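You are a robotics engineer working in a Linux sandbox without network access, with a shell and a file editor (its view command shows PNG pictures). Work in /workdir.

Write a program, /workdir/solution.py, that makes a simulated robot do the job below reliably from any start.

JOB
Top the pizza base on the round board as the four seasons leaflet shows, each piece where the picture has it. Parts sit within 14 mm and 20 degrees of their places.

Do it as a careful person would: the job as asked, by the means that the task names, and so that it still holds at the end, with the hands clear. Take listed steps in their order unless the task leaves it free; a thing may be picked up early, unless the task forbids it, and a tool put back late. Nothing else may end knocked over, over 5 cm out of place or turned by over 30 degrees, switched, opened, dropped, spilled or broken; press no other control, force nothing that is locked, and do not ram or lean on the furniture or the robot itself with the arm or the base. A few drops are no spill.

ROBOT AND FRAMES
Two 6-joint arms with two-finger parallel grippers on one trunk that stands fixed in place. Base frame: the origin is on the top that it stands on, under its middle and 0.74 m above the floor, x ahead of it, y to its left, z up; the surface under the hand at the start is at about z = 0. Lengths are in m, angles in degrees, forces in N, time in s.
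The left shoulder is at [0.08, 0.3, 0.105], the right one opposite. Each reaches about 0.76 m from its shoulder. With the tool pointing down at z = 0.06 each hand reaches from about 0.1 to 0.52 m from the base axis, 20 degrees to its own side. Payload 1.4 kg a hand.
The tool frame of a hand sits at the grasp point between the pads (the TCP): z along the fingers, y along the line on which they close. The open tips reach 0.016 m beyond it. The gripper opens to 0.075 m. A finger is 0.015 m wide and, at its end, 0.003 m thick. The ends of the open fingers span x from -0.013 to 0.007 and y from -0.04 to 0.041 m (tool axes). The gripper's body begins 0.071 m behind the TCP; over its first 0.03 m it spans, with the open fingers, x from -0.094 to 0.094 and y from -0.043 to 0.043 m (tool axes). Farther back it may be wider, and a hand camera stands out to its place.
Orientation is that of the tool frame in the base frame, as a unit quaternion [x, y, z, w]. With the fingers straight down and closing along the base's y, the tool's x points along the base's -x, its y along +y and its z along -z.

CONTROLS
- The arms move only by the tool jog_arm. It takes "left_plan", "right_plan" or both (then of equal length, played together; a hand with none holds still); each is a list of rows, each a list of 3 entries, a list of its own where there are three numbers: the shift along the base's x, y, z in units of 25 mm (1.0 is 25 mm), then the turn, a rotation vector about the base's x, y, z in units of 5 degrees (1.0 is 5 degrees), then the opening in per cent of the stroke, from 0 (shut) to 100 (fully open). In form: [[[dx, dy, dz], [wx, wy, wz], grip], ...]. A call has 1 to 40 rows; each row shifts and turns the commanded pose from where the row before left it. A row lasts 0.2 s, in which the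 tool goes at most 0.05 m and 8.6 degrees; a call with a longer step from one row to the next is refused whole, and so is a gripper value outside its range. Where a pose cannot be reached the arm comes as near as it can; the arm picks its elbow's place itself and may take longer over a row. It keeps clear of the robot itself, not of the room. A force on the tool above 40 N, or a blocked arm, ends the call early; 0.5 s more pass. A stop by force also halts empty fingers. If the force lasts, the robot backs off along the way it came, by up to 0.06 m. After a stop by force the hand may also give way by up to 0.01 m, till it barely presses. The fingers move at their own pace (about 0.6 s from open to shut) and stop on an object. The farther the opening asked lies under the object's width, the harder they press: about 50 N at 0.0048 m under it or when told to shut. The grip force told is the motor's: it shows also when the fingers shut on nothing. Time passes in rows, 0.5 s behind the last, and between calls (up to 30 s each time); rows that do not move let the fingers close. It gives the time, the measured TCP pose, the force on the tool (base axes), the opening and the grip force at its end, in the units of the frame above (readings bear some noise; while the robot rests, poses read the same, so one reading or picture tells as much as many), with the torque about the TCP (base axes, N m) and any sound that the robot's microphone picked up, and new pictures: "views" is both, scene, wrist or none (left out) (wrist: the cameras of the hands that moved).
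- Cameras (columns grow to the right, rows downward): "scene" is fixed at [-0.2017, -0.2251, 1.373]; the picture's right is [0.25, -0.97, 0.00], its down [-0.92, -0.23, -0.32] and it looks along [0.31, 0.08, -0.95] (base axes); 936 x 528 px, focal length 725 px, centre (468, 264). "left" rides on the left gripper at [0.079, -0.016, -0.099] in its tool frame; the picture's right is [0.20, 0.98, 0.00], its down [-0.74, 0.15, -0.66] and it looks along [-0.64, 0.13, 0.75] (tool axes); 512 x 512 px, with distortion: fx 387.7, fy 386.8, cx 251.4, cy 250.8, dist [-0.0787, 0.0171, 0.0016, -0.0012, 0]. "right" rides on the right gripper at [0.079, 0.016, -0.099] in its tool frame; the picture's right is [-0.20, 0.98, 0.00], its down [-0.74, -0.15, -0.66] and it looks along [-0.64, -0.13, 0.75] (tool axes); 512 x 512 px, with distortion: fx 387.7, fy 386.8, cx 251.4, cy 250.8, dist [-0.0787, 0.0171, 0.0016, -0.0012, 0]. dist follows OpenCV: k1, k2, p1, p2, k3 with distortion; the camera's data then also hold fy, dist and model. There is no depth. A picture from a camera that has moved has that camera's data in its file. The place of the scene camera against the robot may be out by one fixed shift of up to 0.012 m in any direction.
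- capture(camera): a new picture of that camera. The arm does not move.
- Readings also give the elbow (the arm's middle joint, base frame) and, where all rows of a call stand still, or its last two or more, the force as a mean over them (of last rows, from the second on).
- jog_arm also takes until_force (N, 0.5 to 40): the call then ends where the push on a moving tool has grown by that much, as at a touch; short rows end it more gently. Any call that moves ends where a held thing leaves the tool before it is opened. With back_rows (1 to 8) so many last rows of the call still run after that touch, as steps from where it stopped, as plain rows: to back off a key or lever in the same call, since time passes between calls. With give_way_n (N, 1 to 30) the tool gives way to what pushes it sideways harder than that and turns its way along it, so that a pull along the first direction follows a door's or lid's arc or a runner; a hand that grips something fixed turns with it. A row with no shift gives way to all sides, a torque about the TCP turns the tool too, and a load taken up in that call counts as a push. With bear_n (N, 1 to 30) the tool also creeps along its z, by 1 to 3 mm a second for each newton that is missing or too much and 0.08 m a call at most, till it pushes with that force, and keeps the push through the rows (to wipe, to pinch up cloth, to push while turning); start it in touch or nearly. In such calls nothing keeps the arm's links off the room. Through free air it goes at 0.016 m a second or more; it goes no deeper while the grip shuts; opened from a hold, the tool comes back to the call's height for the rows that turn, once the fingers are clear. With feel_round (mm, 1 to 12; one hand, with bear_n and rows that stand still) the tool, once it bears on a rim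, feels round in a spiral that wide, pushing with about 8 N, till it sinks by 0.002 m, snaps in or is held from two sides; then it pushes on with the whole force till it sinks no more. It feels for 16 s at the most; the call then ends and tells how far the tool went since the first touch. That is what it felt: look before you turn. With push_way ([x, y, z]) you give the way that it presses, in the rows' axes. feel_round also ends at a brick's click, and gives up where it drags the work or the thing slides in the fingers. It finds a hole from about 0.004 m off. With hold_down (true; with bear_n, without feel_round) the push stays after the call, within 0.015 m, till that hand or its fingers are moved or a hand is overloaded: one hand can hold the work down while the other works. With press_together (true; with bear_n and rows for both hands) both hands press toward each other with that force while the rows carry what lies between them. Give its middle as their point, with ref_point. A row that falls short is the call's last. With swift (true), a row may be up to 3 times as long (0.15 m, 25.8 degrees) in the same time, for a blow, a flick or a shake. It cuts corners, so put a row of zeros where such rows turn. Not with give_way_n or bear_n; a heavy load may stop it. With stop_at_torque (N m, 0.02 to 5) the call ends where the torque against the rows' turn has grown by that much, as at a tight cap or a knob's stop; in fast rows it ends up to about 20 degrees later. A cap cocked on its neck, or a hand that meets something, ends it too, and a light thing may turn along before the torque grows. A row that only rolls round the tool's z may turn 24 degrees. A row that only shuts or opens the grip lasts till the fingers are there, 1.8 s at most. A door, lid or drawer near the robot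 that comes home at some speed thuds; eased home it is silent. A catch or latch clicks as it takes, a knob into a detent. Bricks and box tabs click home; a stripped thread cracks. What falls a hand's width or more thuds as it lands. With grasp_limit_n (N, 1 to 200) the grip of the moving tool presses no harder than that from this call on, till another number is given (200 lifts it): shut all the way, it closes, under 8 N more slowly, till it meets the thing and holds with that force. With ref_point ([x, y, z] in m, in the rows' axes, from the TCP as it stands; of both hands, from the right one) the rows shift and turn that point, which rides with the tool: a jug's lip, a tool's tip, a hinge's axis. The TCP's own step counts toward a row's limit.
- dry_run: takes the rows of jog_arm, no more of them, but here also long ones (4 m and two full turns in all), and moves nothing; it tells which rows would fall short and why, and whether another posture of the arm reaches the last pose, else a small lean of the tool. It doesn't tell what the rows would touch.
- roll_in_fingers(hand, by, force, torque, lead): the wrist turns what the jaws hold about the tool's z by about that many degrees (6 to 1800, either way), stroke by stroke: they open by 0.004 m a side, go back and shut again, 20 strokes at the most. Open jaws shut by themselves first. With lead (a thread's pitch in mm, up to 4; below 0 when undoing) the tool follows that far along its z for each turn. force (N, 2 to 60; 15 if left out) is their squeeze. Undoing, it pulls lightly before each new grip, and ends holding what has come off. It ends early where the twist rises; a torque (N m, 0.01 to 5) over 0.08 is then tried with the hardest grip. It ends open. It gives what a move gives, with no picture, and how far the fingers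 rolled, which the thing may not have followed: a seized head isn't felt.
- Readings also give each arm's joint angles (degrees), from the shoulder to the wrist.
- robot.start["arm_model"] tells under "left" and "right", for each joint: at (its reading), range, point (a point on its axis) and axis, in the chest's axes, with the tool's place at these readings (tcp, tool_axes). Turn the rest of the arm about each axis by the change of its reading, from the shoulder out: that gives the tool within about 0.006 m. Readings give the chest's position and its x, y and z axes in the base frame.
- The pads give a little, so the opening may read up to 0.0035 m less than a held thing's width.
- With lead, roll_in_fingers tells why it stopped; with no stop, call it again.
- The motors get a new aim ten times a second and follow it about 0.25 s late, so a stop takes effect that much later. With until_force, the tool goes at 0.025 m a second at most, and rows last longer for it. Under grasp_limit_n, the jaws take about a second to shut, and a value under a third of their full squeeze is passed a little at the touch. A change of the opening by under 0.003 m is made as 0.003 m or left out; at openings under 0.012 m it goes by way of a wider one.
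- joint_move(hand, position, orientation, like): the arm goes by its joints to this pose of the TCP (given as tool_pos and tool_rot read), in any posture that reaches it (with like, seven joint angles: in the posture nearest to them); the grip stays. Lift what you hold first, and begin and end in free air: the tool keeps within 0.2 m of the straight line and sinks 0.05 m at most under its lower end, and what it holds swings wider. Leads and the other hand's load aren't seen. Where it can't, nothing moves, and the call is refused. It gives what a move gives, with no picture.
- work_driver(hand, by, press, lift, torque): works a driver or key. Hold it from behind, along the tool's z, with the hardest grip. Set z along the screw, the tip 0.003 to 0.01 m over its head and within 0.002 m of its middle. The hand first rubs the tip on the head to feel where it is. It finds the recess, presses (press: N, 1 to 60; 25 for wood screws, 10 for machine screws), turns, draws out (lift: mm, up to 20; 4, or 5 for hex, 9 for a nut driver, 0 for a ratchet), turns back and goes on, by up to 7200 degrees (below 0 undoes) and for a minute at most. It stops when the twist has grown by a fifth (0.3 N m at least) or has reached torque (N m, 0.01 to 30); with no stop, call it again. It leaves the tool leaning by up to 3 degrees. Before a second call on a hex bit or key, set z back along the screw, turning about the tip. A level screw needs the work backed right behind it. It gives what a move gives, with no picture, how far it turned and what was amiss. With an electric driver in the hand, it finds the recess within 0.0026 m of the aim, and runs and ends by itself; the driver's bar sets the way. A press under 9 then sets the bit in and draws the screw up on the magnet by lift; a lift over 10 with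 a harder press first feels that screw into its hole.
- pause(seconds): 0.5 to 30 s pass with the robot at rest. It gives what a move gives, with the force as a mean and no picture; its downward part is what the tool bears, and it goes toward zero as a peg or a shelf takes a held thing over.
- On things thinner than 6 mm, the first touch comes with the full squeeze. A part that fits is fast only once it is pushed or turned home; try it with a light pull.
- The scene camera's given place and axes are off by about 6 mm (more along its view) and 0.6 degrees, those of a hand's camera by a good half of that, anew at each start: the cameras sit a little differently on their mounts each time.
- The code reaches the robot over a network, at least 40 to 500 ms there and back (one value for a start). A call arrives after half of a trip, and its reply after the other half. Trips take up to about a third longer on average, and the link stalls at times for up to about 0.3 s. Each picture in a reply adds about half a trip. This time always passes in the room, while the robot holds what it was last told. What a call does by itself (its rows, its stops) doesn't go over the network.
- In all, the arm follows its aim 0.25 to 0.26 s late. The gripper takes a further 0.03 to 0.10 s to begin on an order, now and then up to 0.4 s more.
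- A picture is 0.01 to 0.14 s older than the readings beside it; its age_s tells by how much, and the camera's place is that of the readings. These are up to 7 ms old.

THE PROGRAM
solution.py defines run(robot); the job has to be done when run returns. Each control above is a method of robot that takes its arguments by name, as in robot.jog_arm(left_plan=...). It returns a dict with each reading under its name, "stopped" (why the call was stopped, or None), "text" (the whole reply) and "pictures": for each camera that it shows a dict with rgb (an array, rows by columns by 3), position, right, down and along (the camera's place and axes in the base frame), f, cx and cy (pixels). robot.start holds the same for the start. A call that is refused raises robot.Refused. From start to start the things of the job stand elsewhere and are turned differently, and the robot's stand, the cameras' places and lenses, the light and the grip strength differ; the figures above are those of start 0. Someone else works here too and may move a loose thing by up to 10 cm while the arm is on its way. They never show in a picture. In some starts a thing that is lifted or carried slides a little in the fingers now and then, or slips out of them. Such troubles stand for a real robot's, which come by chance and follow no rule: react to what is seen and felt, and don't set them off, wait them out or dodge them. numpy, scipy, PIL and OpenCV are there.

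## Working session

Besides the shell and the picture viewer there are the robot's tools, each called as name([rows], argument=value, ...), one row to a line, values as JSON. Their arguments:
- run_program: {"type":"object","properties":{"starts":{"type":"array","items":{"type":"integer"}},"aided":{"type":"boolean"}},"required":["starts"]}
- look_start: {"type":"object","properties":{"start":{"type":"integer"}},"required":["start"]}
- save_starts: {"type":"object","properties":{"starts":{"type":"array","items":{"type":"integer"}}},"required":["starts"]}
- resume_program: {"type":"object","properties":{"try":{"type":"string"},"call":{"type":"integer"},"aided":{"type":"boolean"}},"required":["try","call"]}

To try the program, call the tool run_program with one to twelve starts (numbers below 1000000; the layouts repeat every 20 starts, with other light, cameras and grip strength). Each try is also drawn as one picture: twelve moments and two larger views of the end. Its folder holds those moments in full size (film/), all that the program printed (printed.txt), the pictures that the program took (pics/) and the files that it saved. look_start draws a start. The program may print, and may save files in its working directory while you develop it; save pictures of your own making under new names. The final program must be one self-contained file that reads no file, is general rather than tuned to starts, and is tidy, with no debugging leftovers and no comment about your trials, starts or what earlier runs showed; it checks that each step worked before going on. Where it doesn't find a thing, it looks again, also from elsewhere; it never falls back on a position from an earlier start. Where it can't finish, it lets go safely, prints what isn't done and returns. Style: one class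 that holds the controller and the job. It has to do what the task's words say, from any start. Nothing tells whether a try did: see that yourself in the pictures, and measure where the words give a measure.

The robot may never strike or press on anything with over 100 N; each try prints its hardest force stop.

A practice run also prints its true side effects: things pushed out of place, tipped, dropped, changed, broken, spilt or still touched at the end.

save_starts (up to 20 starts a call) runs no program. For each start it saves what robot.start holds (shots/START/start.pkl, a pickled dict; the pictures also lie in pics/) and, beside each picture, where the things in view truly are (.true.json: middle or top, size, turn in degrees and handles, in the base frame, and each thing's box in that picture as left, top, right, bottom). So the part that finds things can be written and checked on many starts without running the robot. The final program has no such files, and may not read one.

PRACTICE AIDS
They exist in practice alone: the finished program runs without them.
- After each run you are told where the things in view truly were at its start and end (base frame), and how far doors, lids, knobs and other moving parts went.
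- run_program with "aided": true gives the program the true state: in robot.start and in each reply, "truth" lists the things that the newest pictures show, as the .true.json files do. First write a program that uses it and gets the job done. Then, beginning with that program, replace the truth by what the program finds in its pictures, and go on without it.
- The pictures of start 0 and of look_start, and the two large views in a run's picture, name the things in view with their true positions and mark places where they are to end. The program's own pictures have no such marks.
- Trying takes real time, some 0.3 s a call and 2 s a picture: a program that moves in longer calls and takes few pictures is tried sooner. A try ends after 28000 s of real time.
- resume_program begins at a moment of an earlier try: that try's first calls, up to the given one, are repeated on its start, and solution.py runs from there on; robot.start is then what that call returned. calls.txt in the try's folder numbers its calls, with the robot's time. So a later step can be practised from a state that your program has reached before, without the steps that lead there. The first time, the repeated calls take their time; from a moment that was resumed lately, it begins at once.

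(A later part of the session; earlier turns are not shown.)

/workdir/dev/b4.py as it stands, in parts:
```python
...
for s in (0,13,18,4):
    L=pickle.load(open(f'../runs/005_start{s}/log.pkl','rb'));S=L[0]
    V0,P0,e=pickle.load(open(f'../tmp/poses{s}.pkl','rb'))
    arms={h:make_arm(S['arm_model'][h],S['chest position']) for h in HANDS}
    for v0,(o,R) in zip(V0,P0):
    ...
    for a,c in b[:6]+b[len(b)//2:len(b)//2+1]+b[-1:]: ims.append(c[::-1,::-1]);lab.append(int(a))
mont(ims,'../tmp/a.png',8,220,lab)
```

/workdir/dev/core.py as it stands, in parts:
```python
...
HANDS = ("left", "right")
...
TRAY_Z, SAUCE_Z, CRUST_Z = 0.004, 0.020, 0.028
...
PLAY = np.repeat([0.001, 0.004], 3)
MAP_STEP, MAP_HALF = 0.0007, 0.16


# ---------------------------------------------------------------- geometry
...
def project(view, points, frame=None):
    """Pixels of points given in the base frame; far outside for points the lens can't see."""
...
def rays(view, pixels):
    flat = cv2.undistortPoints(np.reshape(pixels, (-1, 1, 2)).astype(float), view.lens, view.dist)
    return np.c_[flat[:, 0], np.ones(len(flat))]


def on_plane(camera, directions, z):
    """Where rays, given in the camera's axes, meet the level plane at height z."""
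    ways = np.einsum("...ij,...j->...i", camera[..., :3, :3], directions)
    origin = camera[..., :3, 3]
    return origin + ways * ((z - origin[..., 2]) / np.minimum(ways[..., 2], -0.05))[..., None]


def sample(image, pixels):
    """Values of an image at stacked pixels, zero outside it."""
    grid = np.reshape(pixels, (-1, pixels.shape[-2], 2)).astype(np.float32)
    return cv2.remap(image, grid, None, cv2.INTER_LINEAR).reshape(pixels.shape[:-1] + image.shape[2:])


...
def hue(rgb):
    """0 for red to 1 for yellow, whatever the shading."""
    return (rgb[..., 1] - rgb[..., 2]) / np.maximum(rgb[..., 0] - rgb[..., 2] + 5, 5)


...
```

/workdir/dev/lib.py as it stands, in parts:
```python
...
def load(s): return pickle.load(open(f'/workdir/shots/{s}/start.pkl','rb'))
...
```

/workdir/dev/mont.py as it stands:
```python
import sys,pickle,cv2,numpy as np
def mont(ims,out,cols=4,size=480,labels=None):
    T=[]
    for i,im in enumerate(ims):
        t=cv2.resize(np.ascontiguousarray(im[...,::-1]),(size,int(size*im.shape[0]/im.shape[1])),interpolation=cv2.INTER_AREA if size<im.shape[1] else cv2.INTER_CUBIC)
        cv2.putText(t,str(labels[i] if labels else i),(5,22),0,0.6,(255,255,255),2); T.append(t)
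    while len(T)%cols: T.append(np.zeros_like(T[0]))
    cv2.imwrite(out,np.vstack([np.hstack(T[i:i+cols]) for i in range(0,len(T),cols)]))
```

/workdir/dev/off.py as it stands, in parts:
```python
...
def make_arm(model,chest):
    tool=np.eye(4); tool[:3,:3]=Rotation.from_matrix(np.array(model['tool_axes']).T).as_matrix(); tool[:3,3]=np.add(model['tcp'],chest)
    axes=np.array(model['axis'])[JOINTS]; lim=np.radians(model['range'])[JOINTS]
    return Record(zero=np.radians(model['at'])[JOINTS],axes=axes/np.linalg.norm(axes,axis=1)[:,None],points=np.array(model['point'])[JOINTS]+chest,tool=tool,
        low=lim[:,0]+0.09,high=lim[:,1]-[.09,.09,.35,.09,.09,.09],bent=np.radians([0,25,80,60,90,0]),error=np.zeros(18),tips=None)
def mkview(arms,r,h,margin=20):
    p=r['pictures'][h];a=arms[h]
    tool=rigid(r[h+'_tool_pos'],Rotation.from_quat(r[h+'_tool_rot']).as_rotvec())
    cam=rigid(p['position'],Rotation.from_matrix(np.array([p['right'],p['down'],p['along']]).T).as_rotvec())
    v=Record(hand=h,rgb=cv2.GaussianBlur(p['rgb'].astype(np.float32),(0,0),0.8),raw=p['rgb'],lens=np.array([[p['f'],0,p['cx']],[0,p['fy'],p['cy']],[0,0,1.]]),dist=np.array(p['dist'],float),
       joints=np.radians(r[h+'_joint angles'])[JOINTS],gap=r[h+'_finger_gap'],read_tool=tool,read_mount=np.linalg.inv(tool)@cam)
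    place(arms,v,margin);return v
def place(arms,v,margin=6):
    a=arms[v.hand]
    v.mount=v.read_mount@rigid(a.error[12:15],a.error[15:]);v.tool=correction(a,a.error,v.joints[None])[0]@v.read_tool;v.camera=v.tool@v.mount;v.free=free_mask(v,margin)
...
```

View /workdir/tmp/a.png

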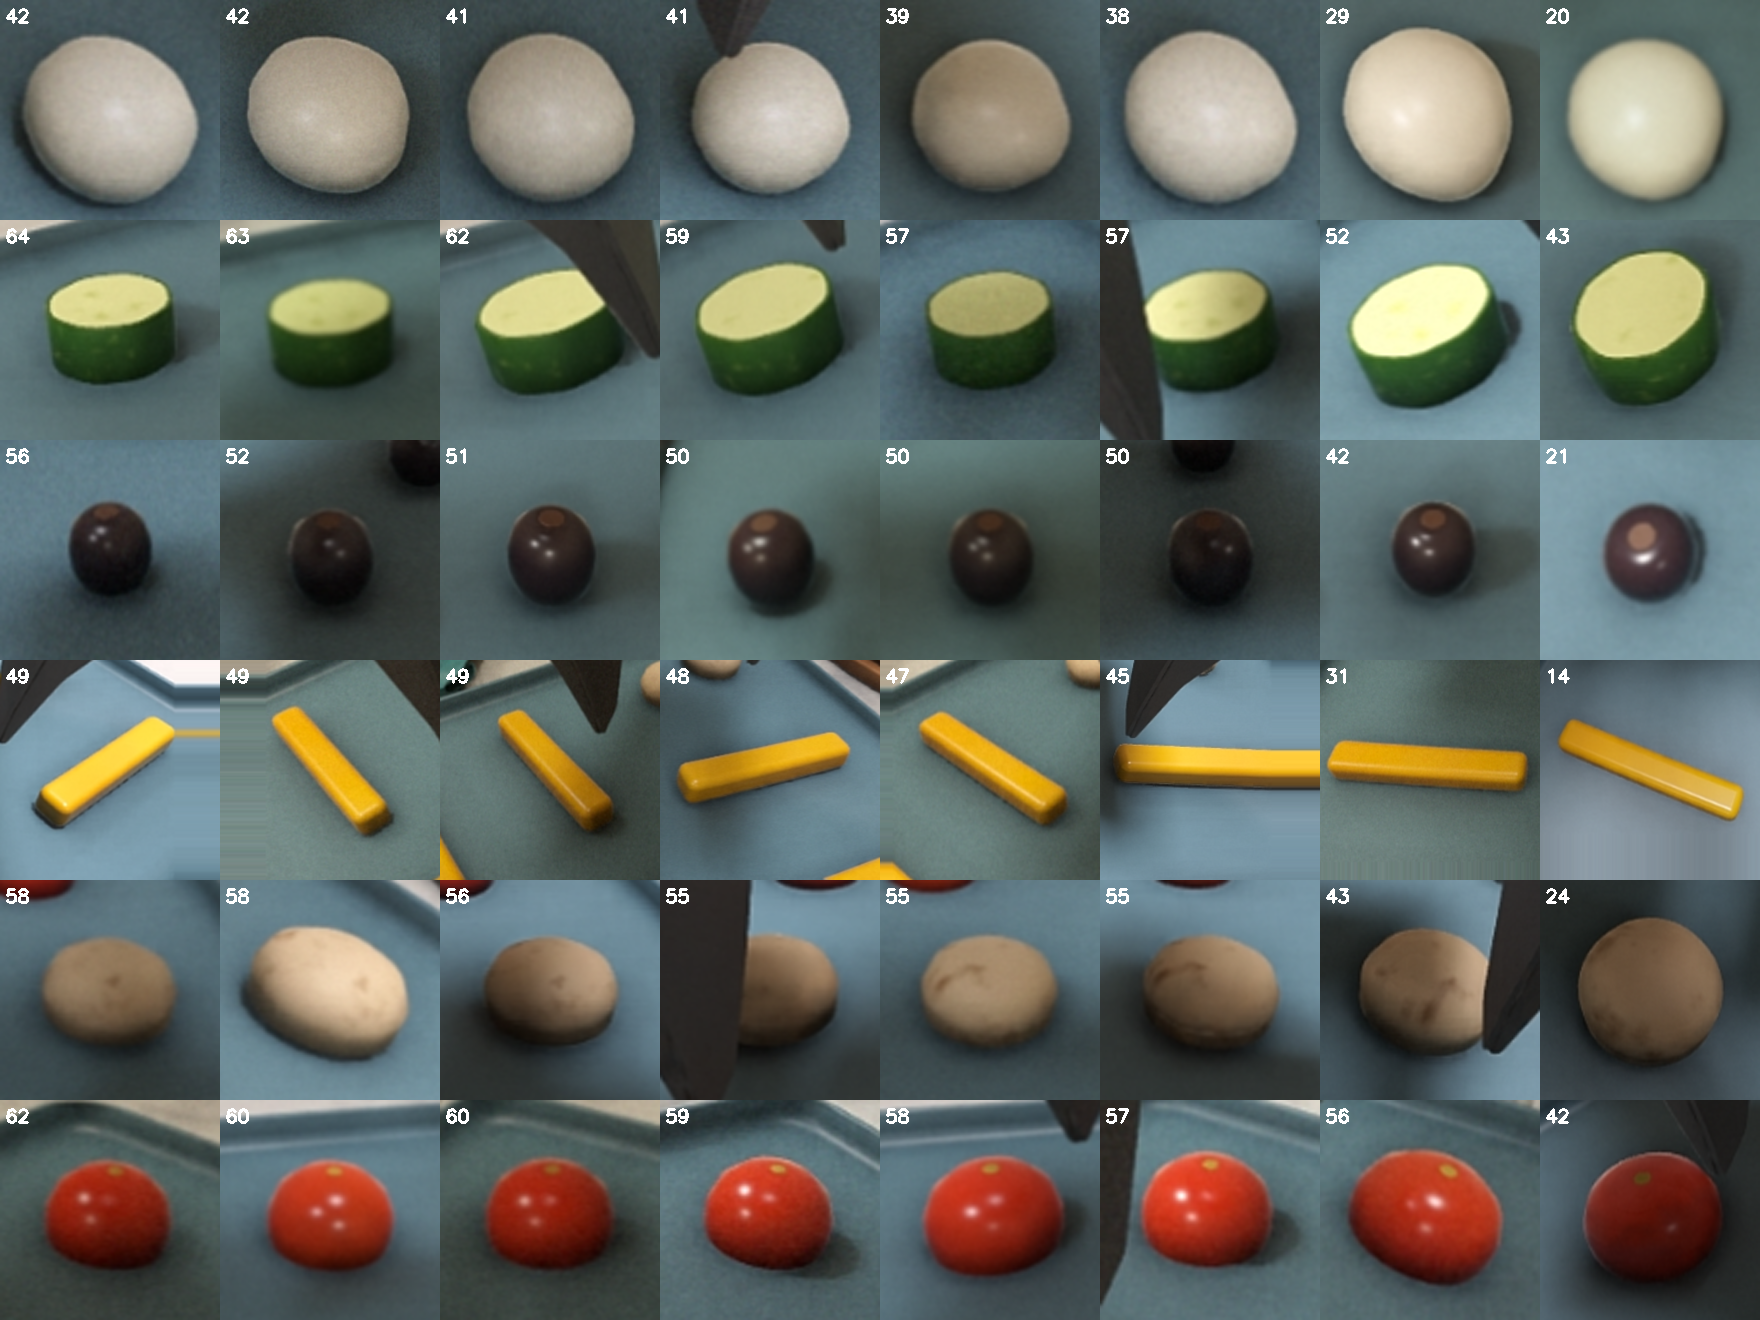

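```bash
cd /workdir/dev && cat >> core.py <<'E'


# ---------------------------------------------------------------- pieces

def shape(foot, radius, widest, top, height, length=0.0):
    """A piece as a profile of (radius, height) turned about the vertical and drawn out by length."""
    arc = np.linspace(0, np.pi / 2, 7)
    profile = np.vstack([np.c_[foot + (radius - foot) * np.sin(arc), widest * (1 - np.cos(arc))],
                         np.c_[top + (radius - top) * np.cos(arc), widest + (height - widest) * np.sin(arc)]])
    angles, along = np.arange(32) * np.pi / 16, np.zeros(32)
    if length:
        side, end = np.linspace(-1, 1, 10), np.radians([-50, -25, -8, 8, 25, 50])
        angles = np.r_[[np.pi / 2] * 10, [-np.pi / 2] * 10, end, end + np.pi]
        along = np.r_[side, side, [1] * 6, [-1] * 6] * length / 2
    return Record(profile=profile, radius=radius, widest=widest, height=height, length=length,
                  angles=angles, along=along)


SHAPES = {"mozzarella": shape(0.006, 0.018, 0.011, 0.002, 0.025),
          "pepper": shape(0.005, 0.0065, 0.006, 0.004, 0.012, length=0.066),
          "tomato": shape(0.013, 0.016, 0.005, 0.0, 0.020),
          "courgette": shape(0.015, 0.016, 0.007, 0.015, 0.015),
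          "mushroom": shape(0.013, 0.017, 0.006, 0.0, 0.018),
          "olive": shape(0.004, 0.010, 0.010, 0.001, 0.021)}


def unit(vectors):
    return vectors / (np.linalg.norm(vectors, axis=-1, keepdims=True) + 1e-12)


def outline(view, form, spots):
    """Pixels and directions of the outlines of pieces that stand at spots (x, y, z, yaw)."""
    sight = unit(spots[:, :3] + [0, 0, form.height / 2] - view.camera[:3, 3])[:, None]
    axis = np.stack([np.cos(spots[:, 3]), np.sin(spots[:, 3]), np.zeros(len(spots))], 1)[:, None]
    across = unit(np.cross(sight, axis))
    normal = np.cross(across, sight) * np.cos(form.angles)[:, None] + across * np.sin(form.angles)[:, None]
    level = np.linalg.norm(normal[..., :2], axis=2, keepdims=True) + 1e-9
    ring = form.profile[np.argmax(level * form.profile[:, 0] + normal[..., 2:] * form.profile[:, 1], 2)]
    points = np.concatenate([normal[..., :2] / level * ring[..., :1], ring[..., 1:]], 2)
    points += spots[:, None, :3] + axis * form.along[:, None]
    pixels = project(view, points)
    return pixels, unit(project(view, points + 0.001 * np.cross(normal, sight)) - pixels)


def edge_field(rgb):
    """Colour edges as vectors at twice the gradient's angle, so that their sign doesn't count."""
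    tone = np.log(rgb + 12)
    dx, dy = (cv2.Sobel(tone, -1, *order, scale=1 / 8) for order in ((1, 0), (0, 1)))
    xx, yy, xy = (dx * dx).sum(2), (dy * dy).sum(2), (dx * dy).sum(2)
    return np.dstack([xx - yy, 2 * xy]), (xx + yy)[..., None]


def outline_fit(view, field, form, spots):
    """How well edges follow the outline at each spot, and how much of the outline is in sight."""
    pixels, way = outline(view, form, spots)
    edge, seen = sample(field, pixels), sample(view.free, pixels)
    match = edge[..., 0] * (way[..., 1] ** 2 - way[..., 0] ** 2) - 2 * edge[..., 1] * way[..., 0] * way[..., 1]
    return (match * seen).sum(1) / np.maximum(seen.sum(1), 0.6 * len(form.angles)), seen.mean(1)
E
cat > b5.py <<'E'
from off import *
from scipy.optimize import minimize
NAME={'mozz':'mozzarella','yell':'pepper','toma':'tomato','cour':'courgette','mush':'mushroom','blac':'olive'}
D={}
for s in (0,13,18,4):
    L=pickle.load(open(f'../runs/005_start{s}/log.pkl','rb'));S=L[0]
    V0,P0,e=pickle.load(open(f'../tmp/poses{s}.pkl','rb'))
    arms={h:make_arm(S['arm_model'][h],S['chest position']) for h in HANDS}
    for v0,(o,R) in zip(V0,P0):
        if v0['f']: continue
        v=mkview(arms,L[v0['i']],v0['h'],16);v.camera=np.eye(4);v.camera[:3,:3]=R;v.camera[:3,3]=o
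        f,m=edge_field(v.rgb);v.fine=cv2.GaussianBlur(f/(m+.02**2)**.75,(0,0),.7);del v.rgb
        for t in S['truth']:
            k=NAME.get(t['name'][:4])
            if not k: continue
            x=np.array(t['centre']);sp=np.r_[x[:2],.004,np.radians(t['yaw'])]
            if k=='pepper': sp[3]=np.pi/2
            if np.linalg.norm(x-o)<0.24 and outline_fit(v,v.fine,SHAPES[k],sp[None])[1][0]>.99: D.setdefault(k,[]).append([v,sp])
def refine(v,form,sp,steps):
    for st in steps:
        g=np.arange(-3,4)*st;X,Y,W=np.meshgrid(g,g,g[2:5]*15 if form.length else [0])
        c=sp+np.c_[X.ravel(),Y.ravel(),0*X.ravel(),W.ravel()];sc=outline_fit(v,v.fine,form,c)[0];sp=c[sc.argmax()]
    return sp,sc.max()
P={'mozzarella':(6,18,11,2,25),'pepper':(5,6.5,6,4,12,66),'tomato':(13,16,5,0,20),'courgette':(15,16,7,15,15),'mushroom':(13,17,6,0,18),'olive':(4,10,10,1,21)}
ims=[]
for k,d in D.items():
    d=d[::max(1,len(d)//30)];p=np.array(P[k],float);sp0=np.array([x[1] for x in d])
    for it in range(3):
        for x in d: x[1]=refine(x[0],shape(*p/1e3),x[1],(.0012,.0004,.00015))[0]
        def cost(q):
            f=shape(*q/1e3);return -np.mean([outline_fit(v,v.fine,f,sp[None])[0][0] for v,sp in d])+0.002*(q[4]-P[k][4])**2
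        r=minimize(cost,p,method='Nelder-Mead',options=dict(maxfev=150,initial_simplex=np.vstack([p,p+np.eye(len(p))*.8])));p=r.x
    E=(np.array([x[1] for x in d])-sp0)[:,:2]*1e3
    print(k,len(d),p,r.fun,E.mean(0),E.std(0))
    for v,sp in d[::len(d)//8][:8]:
        px=outline(v,shape(*p/1e3),sp[None])[0][0];c=px.mean(0);w=int(np.abs(px-c).max()*1.3);z=220/(2*w)
        im=cv2.resize(cv2.getRectSubPix(v.raw,(2*w,2*w),tuple(map(float,c))),(220,220),interpolation=cv2.INTER_CUBIC)
        for q in px: cv2.circle(im,tuple(((q-c)*z+109.5).round().astype(int)),1,(0,255,0),-1)
        ims.append(im[::-1,::-1])
mont(ims,'../tmp/a.png',8,220)
E
time python b5.py
```

```text
courgette 4 [15.04 14.84  8.01 14.74 15.23] -0.5508502116907613 [-0.64  0.23] [0.24 0.32]Traceback (most recent call last):
  File "/workdir/dev/b5.py", line 35, in <module>
    for v,sp in d[::len(d)//8][:8]:
                ~^^^^^^^^^^^^^
ValueError: slice step cannot be zero

real	0m7.675s
user	0m6.816s
sys	0m0.645s
```

View /workdir/tmp/a.png

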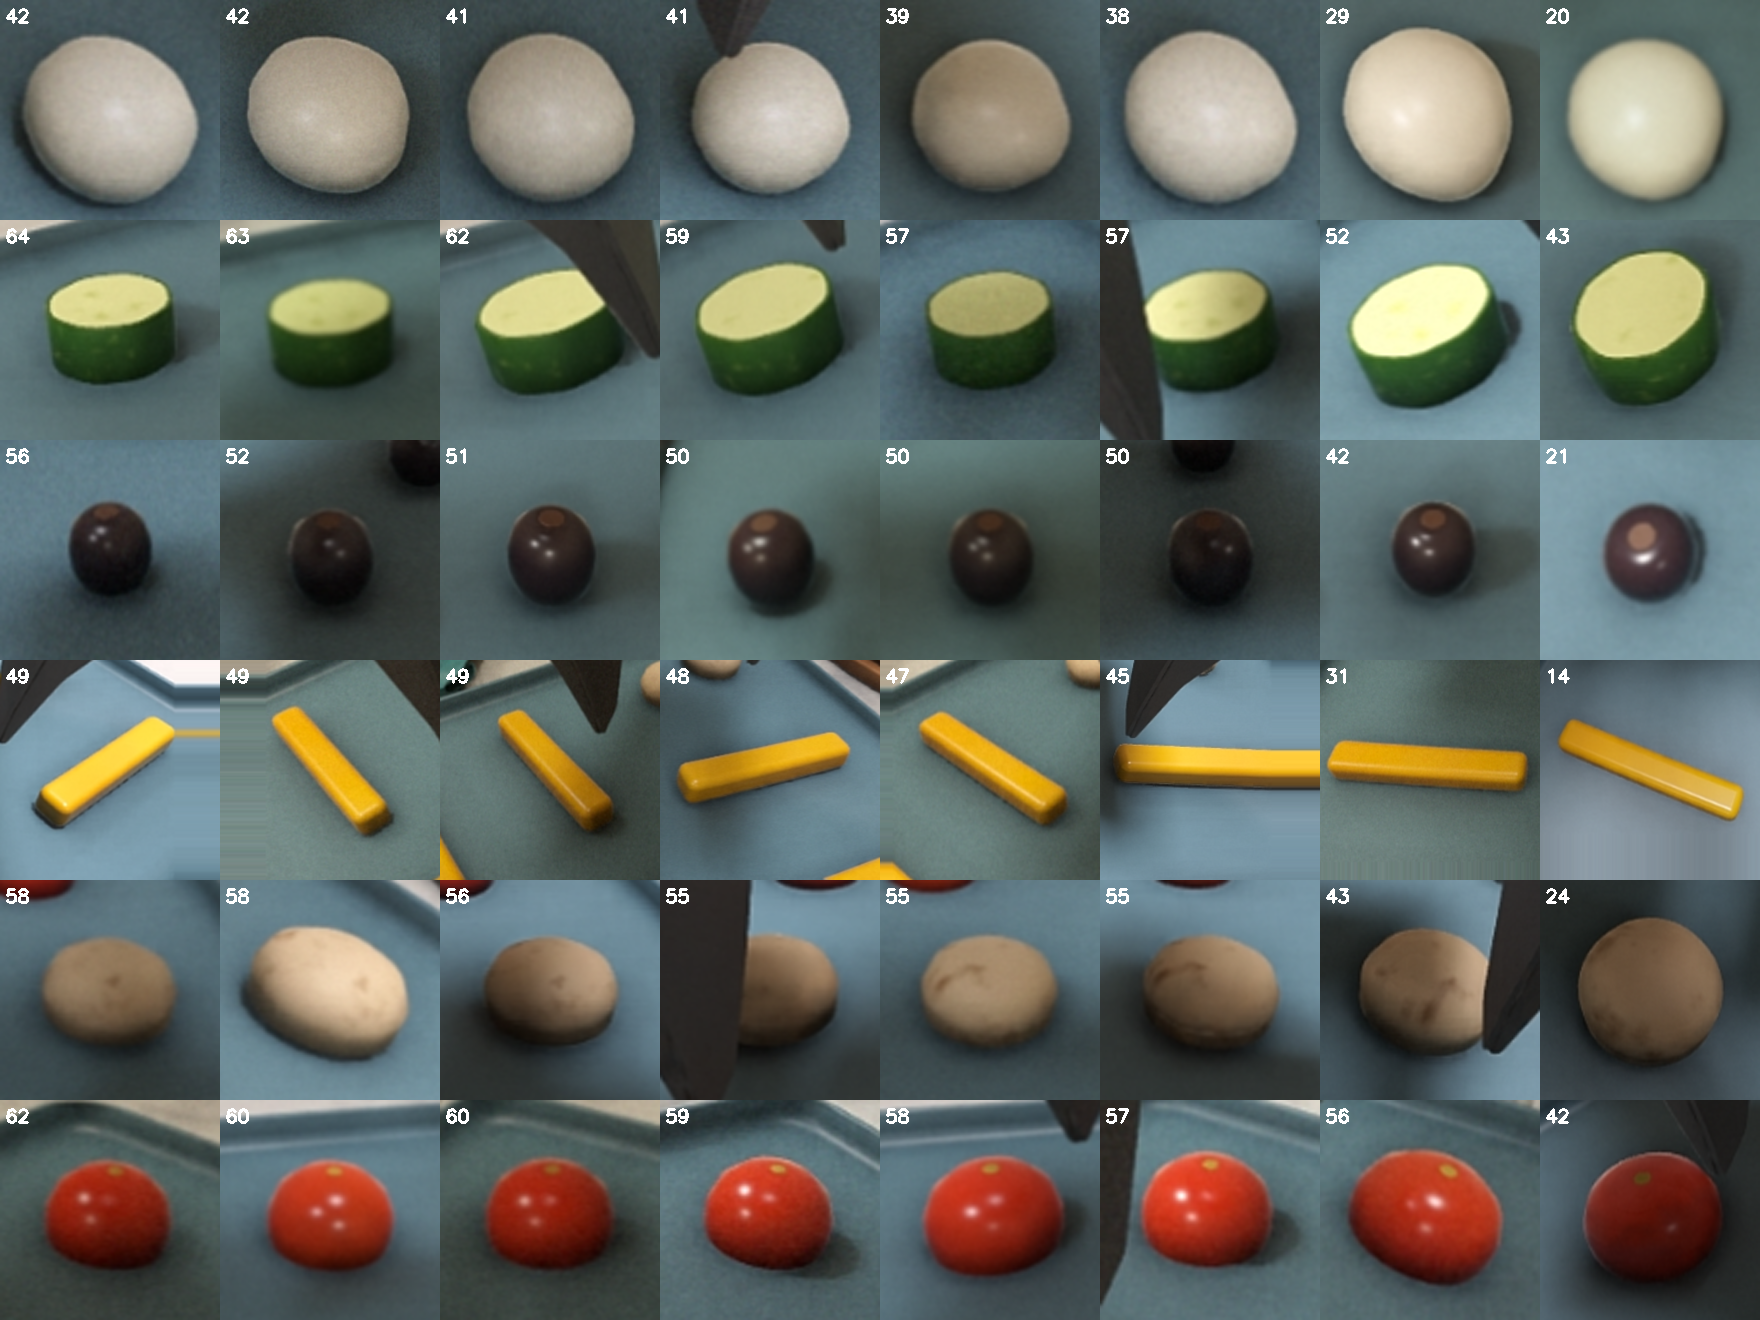

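```bash
cd /workdir/dev && sed -i 's/<0.24 and/<0.27 and/; s/\[1\]\[0\]>.99/[1][0]>.85/; s/d\[::len(d)\/\/8\]\[:8\]/(d*8)[::max(1,len(d)\/\/8)][:8]/; s/v0\[.h.\],16)/v0["h"],12)/' b5.py && time python b5.py
```

```text
mozzarella 28 [ 8.32 18.29  9.4   5.81 25.54] -0.5229861801871722 [ 0.52 -0.16] [0.58 0.59]
courgette 29 [15.04 14.85  9.19 14.72 15.36] -0.5431557215160423 [-0.19 -0.17] [1.25 0.78]
olive 32 [ 4.93 10.02 10.23  1.32 21.09] -0.4804035254623191 [-0.51 -0.37] [0.9  1.03]
pepper 31 [ 4.39  6.65  6.44  3.23 11.96 67.  ] -0.4990757062661153 [1.27 0.35] [0.82 1.16]
mushroom 35 [ 9.71 17.18  5.76  0.62 17.66] -0.41813178982135973 [3.83 0.33] [1.2  2.17]
tomato 17 [14.01 15.33  6.89  1.38 20.08] -0.5334678562385721 [1.13 0.35] [0.87 0.91]
real	0m33.574s
user	0m31.778s
sys	0m0.609s
```

View /workdir/tmp/a.png

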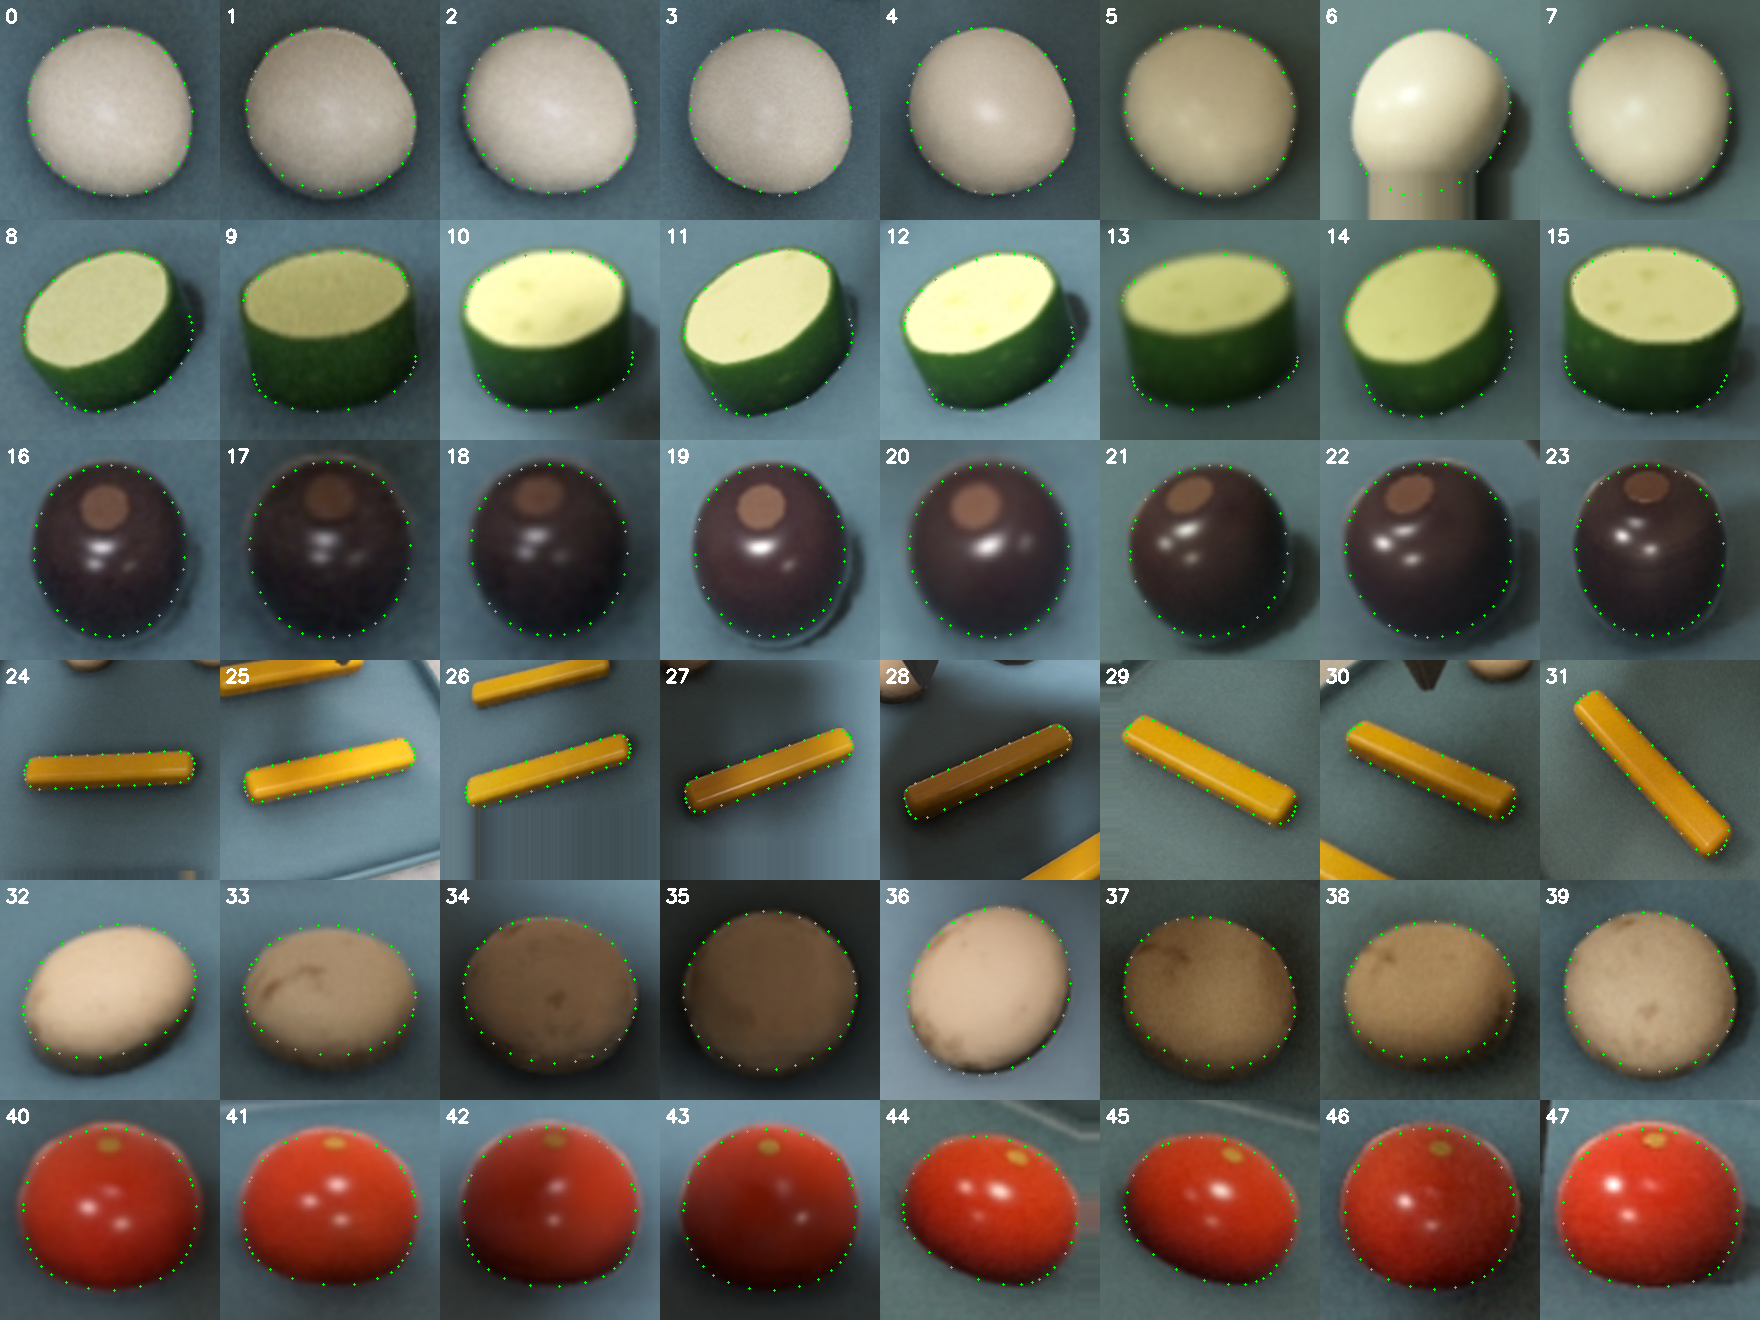

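```bash
cd /workdir/dev && python - <<'E'
s=open('core.py').read()
a=s.index('SHAPES = {');b=s.index('def unit(')
s=s[:a]+'''SHAPES = {"mozzarella": shape(0.008, 0.018, 0.010, 0.005, 0.025),
          "pepper": shape(0.0044, 0.0066, 0.006, 0.0035, 0.012, length=0.067),
          "tomato": shape(0.014, 0.016, 0.006, 0.001, 0.020),
          "courgette": shape(0.015, 0.0155, 0.007, 0.015, 0.015),
          "mushroom": shape(0.012, 0.017, 0.008, 0.002, 0.018),
          "olive": shape(0.005, 0.0103, 0.010, 0.001, 0.021)}


'''+s[b:]
a=s.index('def edge_field');b=s.index('def outline_fit')
s=s[:a]+'''def edge_fields(rgb):
    """Colour edges as vectors at twice the gradient's angle, so that their sign doesn't count.

    The first field counts all clear edges alike; the second peaks where an edge is steepest.
    """
    light = cv2.GaussianBlur(rgb.mean(2), (0, 0), 6)[..., None] + 15
    dx, dy = (cv2.Sobel(rgb, -1, *order, scale=1 / 8) / light for order in ((1, 0), (0, 1)))
    xx, yy, xy = (dx * dx).sum(2), (dy * dy).sum(2), (dx * dy).sum(2)
    field, power = np.dstack([xx - yy, 2 * xy]), (xx + yy)[..., None] + 0.025 ** 2
    return cv2.GaussianBlur(field / power, (0, 0), 1.5), cv2.GaussianBlur(field / power ** 0.75, (0, 0), 0.7)


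def colour_mask(rgb, kind):
    """Pixels that could belong to a piece of this kind, in any light."""
    red, green, blue = np.moveaxis(rgb, 2, 0)
    if kind == "tomato":
        return (red > 1.6 * green) & (hue(rgb) < 0.3)
    if kind == "pepper":
        return (red > green) & (blue < 0.58 * green) & (hue(rgb) > 0.45)
    if kind == "courgette":
        return (red < 1.15 * green) & (blue < 0.85 * green)
    if kind == "olive":
        light = rgb.mean(2)
        return (light < 0.9 * cv2.blur(light, (81, 81))) & (red > 0.8 * green) & (blue > 0.6 * green)
    return (red > 0.93 * green) & (red < 1.5 * green) & (blue > 0.55 * green) & (blue < 1.03 * red)


'''+s[b:]
s+='''

def sharpen_spot(view, field, form, spot):
    """The spot nearby at which the outline fits best."""
    x, y, yaw = np.meshgrid(np.arange(-3, 4), np.arange(-3, 4), [-20, 0, 20] if form.length else [0])
    around = np.c_[x.ravel(), y.ravel(), np.zeros(x.size), yaw.ravel()]
    for step in (0.0015, 0.001, 0.0004, 0.00015):
        spots = spot + step * around
        spot = spots[outline_fit(view, field, form, spots)[0].argmax()]
    return spot


def find_pieces(view, kinds, floor):
    """The pieces in a view, best first; floor gives the height of the support at a place."""
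    clear, steep = edge_fields(view.rgb)
    found = []
    for kind in kinds:
        form = SHAPES[kind]
        colour = colour_mask(view.rgb, kind).astype(np.float32) * view.free
        pixels = 4.0 * np.argwhere(cv2.blur(colour, (11, 11))[::4, ::4] > 0.6)[:, ::-1]
        if not len(pixels):
            continue
        sights = rays(view, pixels)
        z = floor(on_plane(view.camera, sights, SAUCE_Z + form.height / 2))
        middles = on_plane(view.camera, sights, z + form.height / 2)
        spots = np.c_[middles[:, :2], z, np.zeros(len(z))]
        if form.length:
            grain = sample(cv2.GaussianBlur(steep, (0, 0), 12), pixels)
            angle = np.arctan2(-grain[:, 1], -grain[:, 0]) / 2
            beside = rays(view, pixels + np.c_[np.cos(angle), np.sin(angle)])
            way = on_plane(view.camera, beside, middles[:, 2]) - middles
            spots[:, 3] = np.arctan2(way[:, 1], way[:, 0])
        spots = spots[np.linalg.norm(middles - view.camera[:3, 3], axis=1) < SIGHT]
        scores = outline_fit(view, clear, form, spots)[0] if len(spots) else np.zeros(1)
        while scores.max() > 0.25:
            spot = spots[scores.argmax()]
            scores[np.linalg.norm(spots[:, :2] - spot[:2], axis=1) < form.radius + form.length / 3] = 0
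            spot = sharpen_spot(view, steep, form, spot)
            score, share = (value[0] for value in outline_fit(view, clear, form, spot[None]))
            rim = outline(view, form, spot[None])[0]
            inside = rim.mean(1) + (rim - rim.mean(1)) * np.reshape([0.3, 0.7], (2, 1, 1))
            tint = sample(colour, inside).sum() / max(sample(view.free, inside).sum(), 1)
            if score > 0.3 and share > 0.55 and tint > 0.5:
                found.append(Record(kind=kind, spot=spot, score=score, share=share, tint=tint,
                                    rgb=np.median(sample(view.rgb, inside).reshape(-1, 3), 0)))
    return sorted(found, key=lambda piece: -piece.score)
'''
s=s.replace("MAP_STEP, MAP_HALF = 0.0007, 0.16\n","MAP_STEP, MAP_HALF = 0.0007, 0.16\nSIGHT = 0.36\n")
s=s.replace('''    grid = np.reshape(pixels, (-1, pixels.shape[-2], 2))''','''    grid = np.reshape(pixels, (-1, pixels.shape[-2], 2))''')
open('core.py','w').write(s)
E
cat > b6.py <<'E'
from off import *
import time
NAME={'mozz':'mozzarella','yell':'pepper','toma':'tomato','cour':'courgette','mush':'mushroom','blac':'olive'}
PZ={0:(.34,-.1),13:(.39,-.15),18:(.39,.05),4:(.39,.05)}
R=[];miss={};T0=0;n=0
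for s in (0,13,18,4):
    L=pickle.load(open(f'../runs/005_start{s}/log.pkl','rb'));S=L[0]
    V0,P0,e=pickle.load(open(f'../tmp/poses{s}.pkl','rb'))
    arms={h:make_arm(S['arm_model'][h],S['chest position']) for h in HANDS}
    T={}
    for r in L:
        for t in r['truth']:
            if t['name'][:4] in NAME: T[tuple(np.round(t['centre'][:2],2))]=(NAME[t['name'][:4]],np.array(t['centre']))
    T=list(T.values())
    for v0,(o,Rm) in list(zip(V0,P0))[::3]:
        v=mkview(arms,L[v0['i']],v0['h'],14);v.camera=np.eye(4);v.camera[:3,:3]=Rm;v.camera[:3,3]=o
        t=time.time();F=find_pieces(v,SHAPES,lambda p:np.where(np.linalg.norm(p[:,:2]-PZ[s],axis=1)<.148,SAUCE_Z,TRAY_Z));T0+=time.time()-t;n+=1
        for f in F:
            d=[np.linalg.norm(f.spot[:2]-x[:2]) for k,x in T];j=np.argmin(d)
            R.append((f.kind,T[j][0] if d[j]<0.015 else 'none',f.score,f.tint,s,v0['i'],f.spot))
        for k,x in T:
            if np.linalg.norm(x-o)<.33 and outline_fit(v,np.zeros((512,512,2),np.float32),SHAPES[k],np.r_[x[:2],.004,np.pi/2][None])[1][0]>.75:
                miss.setdefault(k,[]).append(any(f.kind==k and np.linalg.norm(f.spot[:2]-x[:2])<.015 for f in F))
print(T0/n,{k:(sum(v),len(v)) for k,v in miss.items()})
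for k in SHAPES:
    for t in list(SHAPES)+['none']:
        x=[r for r in R if r[0]==k and r[1]==t]
        if x: print(k,'on',t,len(x),np.percentile([r[2] for r in x],[0,10,50,90,100]),np.percentile([r[3] for r in x],[0,10,50]))
print([(r[0],round(r[2],2),r[4],r[5],r[6][:2]) for r in R if r[1]=='none' and r[2]>.5])
E
python b6.py
```

```text
0.24425884772991313 {'mozzarella': (17, 17), 'courgette': (31, 31), 'olive': (74, 82), 'pepper': (57, 57), 'mushroom': (54, 54), 'tomato': (25, 25)}
mozzarella on mozzarella 24 [0.61 0.79 0.89 0.92 0.93] [0.96 1.   1.  ]
mozzarella on courgette 60 [0.31 0.37 0.76 0.81 0.84] [0.5  0.52 0.61]
mozzarella on mushroom 85 [0.34 0.49 0.73 0.79 0.82] [0.82 0.87 1.  ]
mozzarella on olive 6 [0.32 0.32 0.34 0.42 0.45] [0.52 0.53 0.58]
mozzarella on none 93 [0.3  0.31 0.34 0.41 0.58] [0.5  0.57 0.99]
pepper on pepper 73 [0.42 0.81 0.87 0.9  0.92] [0.8  0.93 1.  ]
pepper on none 157 [0.31 0.33 0.4  0.5  0.7 ] [0.51 0.62 0.83]
tomato on tomato 65 [0.52 0.72 0.88 0.9  0.91] [0.9  0.93 0.96]
tomato on none 37 [0.3  0.31 0.34 0.45 0.57] [0.52 0.62 0.88]
courgette on mozzarella 7 [0.54 0.62 0.78 0.87 0.87] [0.53 0.53 0.79]
courgette on courgette 77 [0.43 0.58 0.83 0.87 0.91] [0.77 0.86 1.  ]
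courgette on mushroom 15 [0.41 0.48 0.78 0.84 0.85] [0.52 0.55 0.62]
courgette on none 29 [0.39 0.42 0.46 0.55 0.58] [0.53 0.64 0.76]
mushroom on mozzarella 25 [0.34 0.69 0.81 0.87 0.9 ] [0.98 0.99 1.  ]
mushroom on courgette 50 [0.49 0.6  0.65 0.72 0.81] [0.52 0.53 0.73]
mushroom on mushroom 74 [0.42 0.7  0.81 0.88 0.9 ] [0.89 1.   1.  ]
mushroom on olive 26 [0.33 0.37 0.43 0.55 0.63] [0.5  0.51 0.52]
mushroom on none 104 [0.3  0.31 0.37 0.48 0.56] [0.5  0.54 0.86]
olive on tomato 1 [0.41 0.41 0.41 0.41 0.41] [0.6 0.6 0.6]
olive on mushroom 4 [0.35 0.35 0.36 0.38 0.38] [0.51 0.63 0.91]
olive on olive 113 [0.33 0.72 0.8  0.86 0.92] [0.66 0.83 0.91]
olive on none 84 [0.3  0.32 0.7  0.8  0.83] [0.6  0.71 0.91]
[('courgette', np.float64(0.51), 0, 4, array([ 0.41, -0.51])), ('olive', np.float64(0.52), 0, 40, array([ 0.58, -0.17])), ('tomato', np.float64(0.51), 0, 40, array([ 0.58, -0.17])), ('pepper', np.float64(0.5), 0, 49, array([0.27, 0.25])), ('pepper', np.float64(0.6), 0, 55, array([0.27, 0.3 ])), ('tomato', np.float64(0.52), 0, 76, array([0.55, 0.02])), ('olive', np.float64(0.77), 13, 1, array([ 0.35, -0.6 ])), ('olive', np.float64(0.76), 13, 1, array([ 0.35, -0.6 ])), ('olive', np.float64(0.75), 13, 4, array([ 0.35, -0.6 ])), ('olive', np.float64(0.74), 13, 4, array([ 0.36, -0.6 ])), ('mozzarella', np.float64(0.58), 13, 4, array([ 0.35, -0.6 ])), ('mushroom', np.float64(0.54), 13, 4, array([ 0.35, -0.6 ])), ('olive', np.float64(0.79), 13, 7, array([ 0.35, -0.6 ])), ('olive', np.float64(0.77), 13, 7, array([ 0.35, -0.6 ])), ('courgette', np.float64(0.54), 13, 7, array([ 0.45, -0.49])), ('olive', np.float64(0.7), 13, 10, array([ 0.35, -0.6 ])), ('olive', np.float64(0.7), 13, 10, array([ 0.35, -0.59])), ('courgette', np.float64(0.57), 13, 10, array([ 0.46, -0.57])), ('olive',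 np.float64(0.72), 13, 13, array([ 0.35, -0.59])), ('olive', np.float64(0.69), 13, 16, array([ 0.35, -0.59])), ('olive', np.float64(0.69), 13, 16, array([ 0.35, -0.6 ])), ('olive', np.float64(0.7), 13, 19, array([ 0.35, -0.6 ])), ('olive', np.float64(0.69), 13, 19, array([ 0.35, -0.6 ])), ('olive', np.float64(0.78), 13, 43, array([ 0.35, -0.6 ])), ('olive', np.float64(0.54), 13, 43, array([ 0.35, -0.59])), ('pepper', np.float64(0.58), 13, 46, array([0.32, 0.25])), ('pepper', np.float64(0.7), 13, 49, array([0.26, 0.13])), ('pepper', np.float64(0.62), 13, 55, array([0.26, 0.09])), ('mushroom', np.float64(0.55), 13, 58, array([0.3 , 0.02])), ('pepper', np.float64(0.55), 13, 61, array([0.31, 0.09])), ('pepper', np.float64(0.51), 13, 85, array([0.26, 0.09])), ('olive', np.float64(0.76), 18, 1, array([ 0.36, -0.36])), ('olive', np.float64(0.75), 18, 4, array([ 0.36, -0.36])), ('olive', np.float64(0.68), 18, 4, array([ 0.36, -0.36])), ('olive', np.float64(0.79), 18, 7, array([ 0.36, -0.36])), ('olive', np.float64(0.78), 18, 7, array([ 0.36, -0.36])), ('courgette', np.float64(0.58), 18, 7, array([ 0.48, -0.34])), ('olive', np.float64(0.77), 18, 10, array([ 0.36, -0.36])), ('mushroom', np.float64(0.51), 18, 10, array([ 0.46, -0.18])), ('olive', np.float64(0.8), 18, 16, array([ 0.36, -0.36])), ('olive', np.float64(0.8), 18, 16, array([ 0.36, -0.36])), ('olive', np.float64(0.78), 18, 19, array([ 0.36, -0.36])), ('olive', np.float64(0.78), 18, 19, array([ 0.36, -0.36])), ('tomato', np.float64(0.57), 18, 28, array([ 0.6 , -0.04])), ('pepper', np.float64(0.59), 18, 37, array([0.31, 0.37])), ('olive', np.float64(0.81), 18, 43, array([ 0.36, -0.36])), ('pepper', np.float64(0.52), 18, 49, array([0.26, 0.48])), ('pepper', np.float64(0.51), 18, 52, array([0.31, 0.37])), ('pepper', np.float64(0.6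), 18, 58, array([0.26, 0.48])), ('pepper', np.float64(0.52), 18, 61, array([0.31, 0.32])), ('pepper', np.float64(0.51), 18, 61, array([0.31, 0.48])), ('pepper', np.float64(0.51), 18, 70, array([0.31, 0.17])), ('olive', np.float64(0.78), 4, 1, array([ 0.34, -0.33])), ('olive', np.float64(0.77), 4, 1, array([ 0.36, -0.38])), ('olive', np.float64(0.76), 4, 1, array([ 0.34, -0.33])), ('mushroom', np.float64(0.51), 4, 1, array([ 0.34, -0.34])), ('olive', np.float64(0.78), 4, 4, array([ 0.36, -0.39])), ('olive', np.float64(0.78), 4, 4, array([ 0.35, -0.33])), ('olive', np.float64(0.76), 4, 4, array([ 0.35, -0.33])), ('olive', np.float64(0.73), 4, 4, array([ 0.36, -0.38])), ('mushroom', np.float64(0.54), 4, 4, array([ 0.35, -0.34])), ('olive', np.float64(0.78), 4, 7, array([ 0.34, -0.33])), ('olive', np.float64(0.72), 4, 7, array([ 0.36, -0.38])), ('olive', np.float64(0.54), 4, 7, array([ 0.35, -0.33])), ('olive', np.float64(0.81), 4, 10, array([ 0.34, -0.33])), ('olive', np.float64(0.81), 4, 10, array([ 0.34, -0.33])), ('olive', np.float64(0.78), 4, 10, array([ 0.36, -0.38])), ('courgette', np.float64(0.55), 4, 10, array([ 0.46, -0.27])), ('mushroom', np.float64(0.5), 4, 10, array([ 0.45, -0.27])), ('olive', np.float64(0.83), 4, 13, array([ 0.34, -0.33])), ('olive', np.float64(0.82), 4, 13, array([ 0.34, -0.33])), ('olive', np.float64(0.81), 4, 16, array([ 0.34, -0.33])), ('olive', np.float64(0.77), 4, 16, array([ 0.36, -0.38])), ('courgette', np.float64(0.54), 4, 16, array([ 0.45, -0.28])), ('olive', np.float64(0.79), 4, 19, array([ 0.35, -0.33])), ('olive', np.float64(0.75), 4, 19, array([ 0.36, -0.39])), ('olive', np.float64(0.75), 4, 19, array([ 0.36, -0.39])), ('courgette', np.float64(0.57), 4, 19, array([ 0.43, -0.2 ])), ('mushroom', np.float64(0.51), 4, 19, array([ 0.34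, -0.34])), ('olive', np.float64(0.81), 4, 43, array([ 0.35, -0.32])), ('olive', np.float64(0.81), 4, 43, array([ 0.35, -0.32])), ('olive', np.float64(0.79), 4, 43, array([ 0.36, -0.38])), ('olive', np.float64(0.79), 4, 43, array([ 0.36, -0.38])), ('mushroom', np.float64(0.5), 4, 43, array([ 0.35, -0.32])), ('pepper', np.float64(0.59), 4, 49, array([0.26, 0.28])), ('pepper', np.float64(0.5), 4, 49, array([0.25, 0.46])), ('pepper', np.float64(0.6), 4, 52, array([0.31, 0.45])), ('mushroom', np.float64(0.56), 4, 58, array([0.4 , 0.46])), ('pepper', np.float64(0.53), 4, 85, array([0.26, 0.28]))]
```

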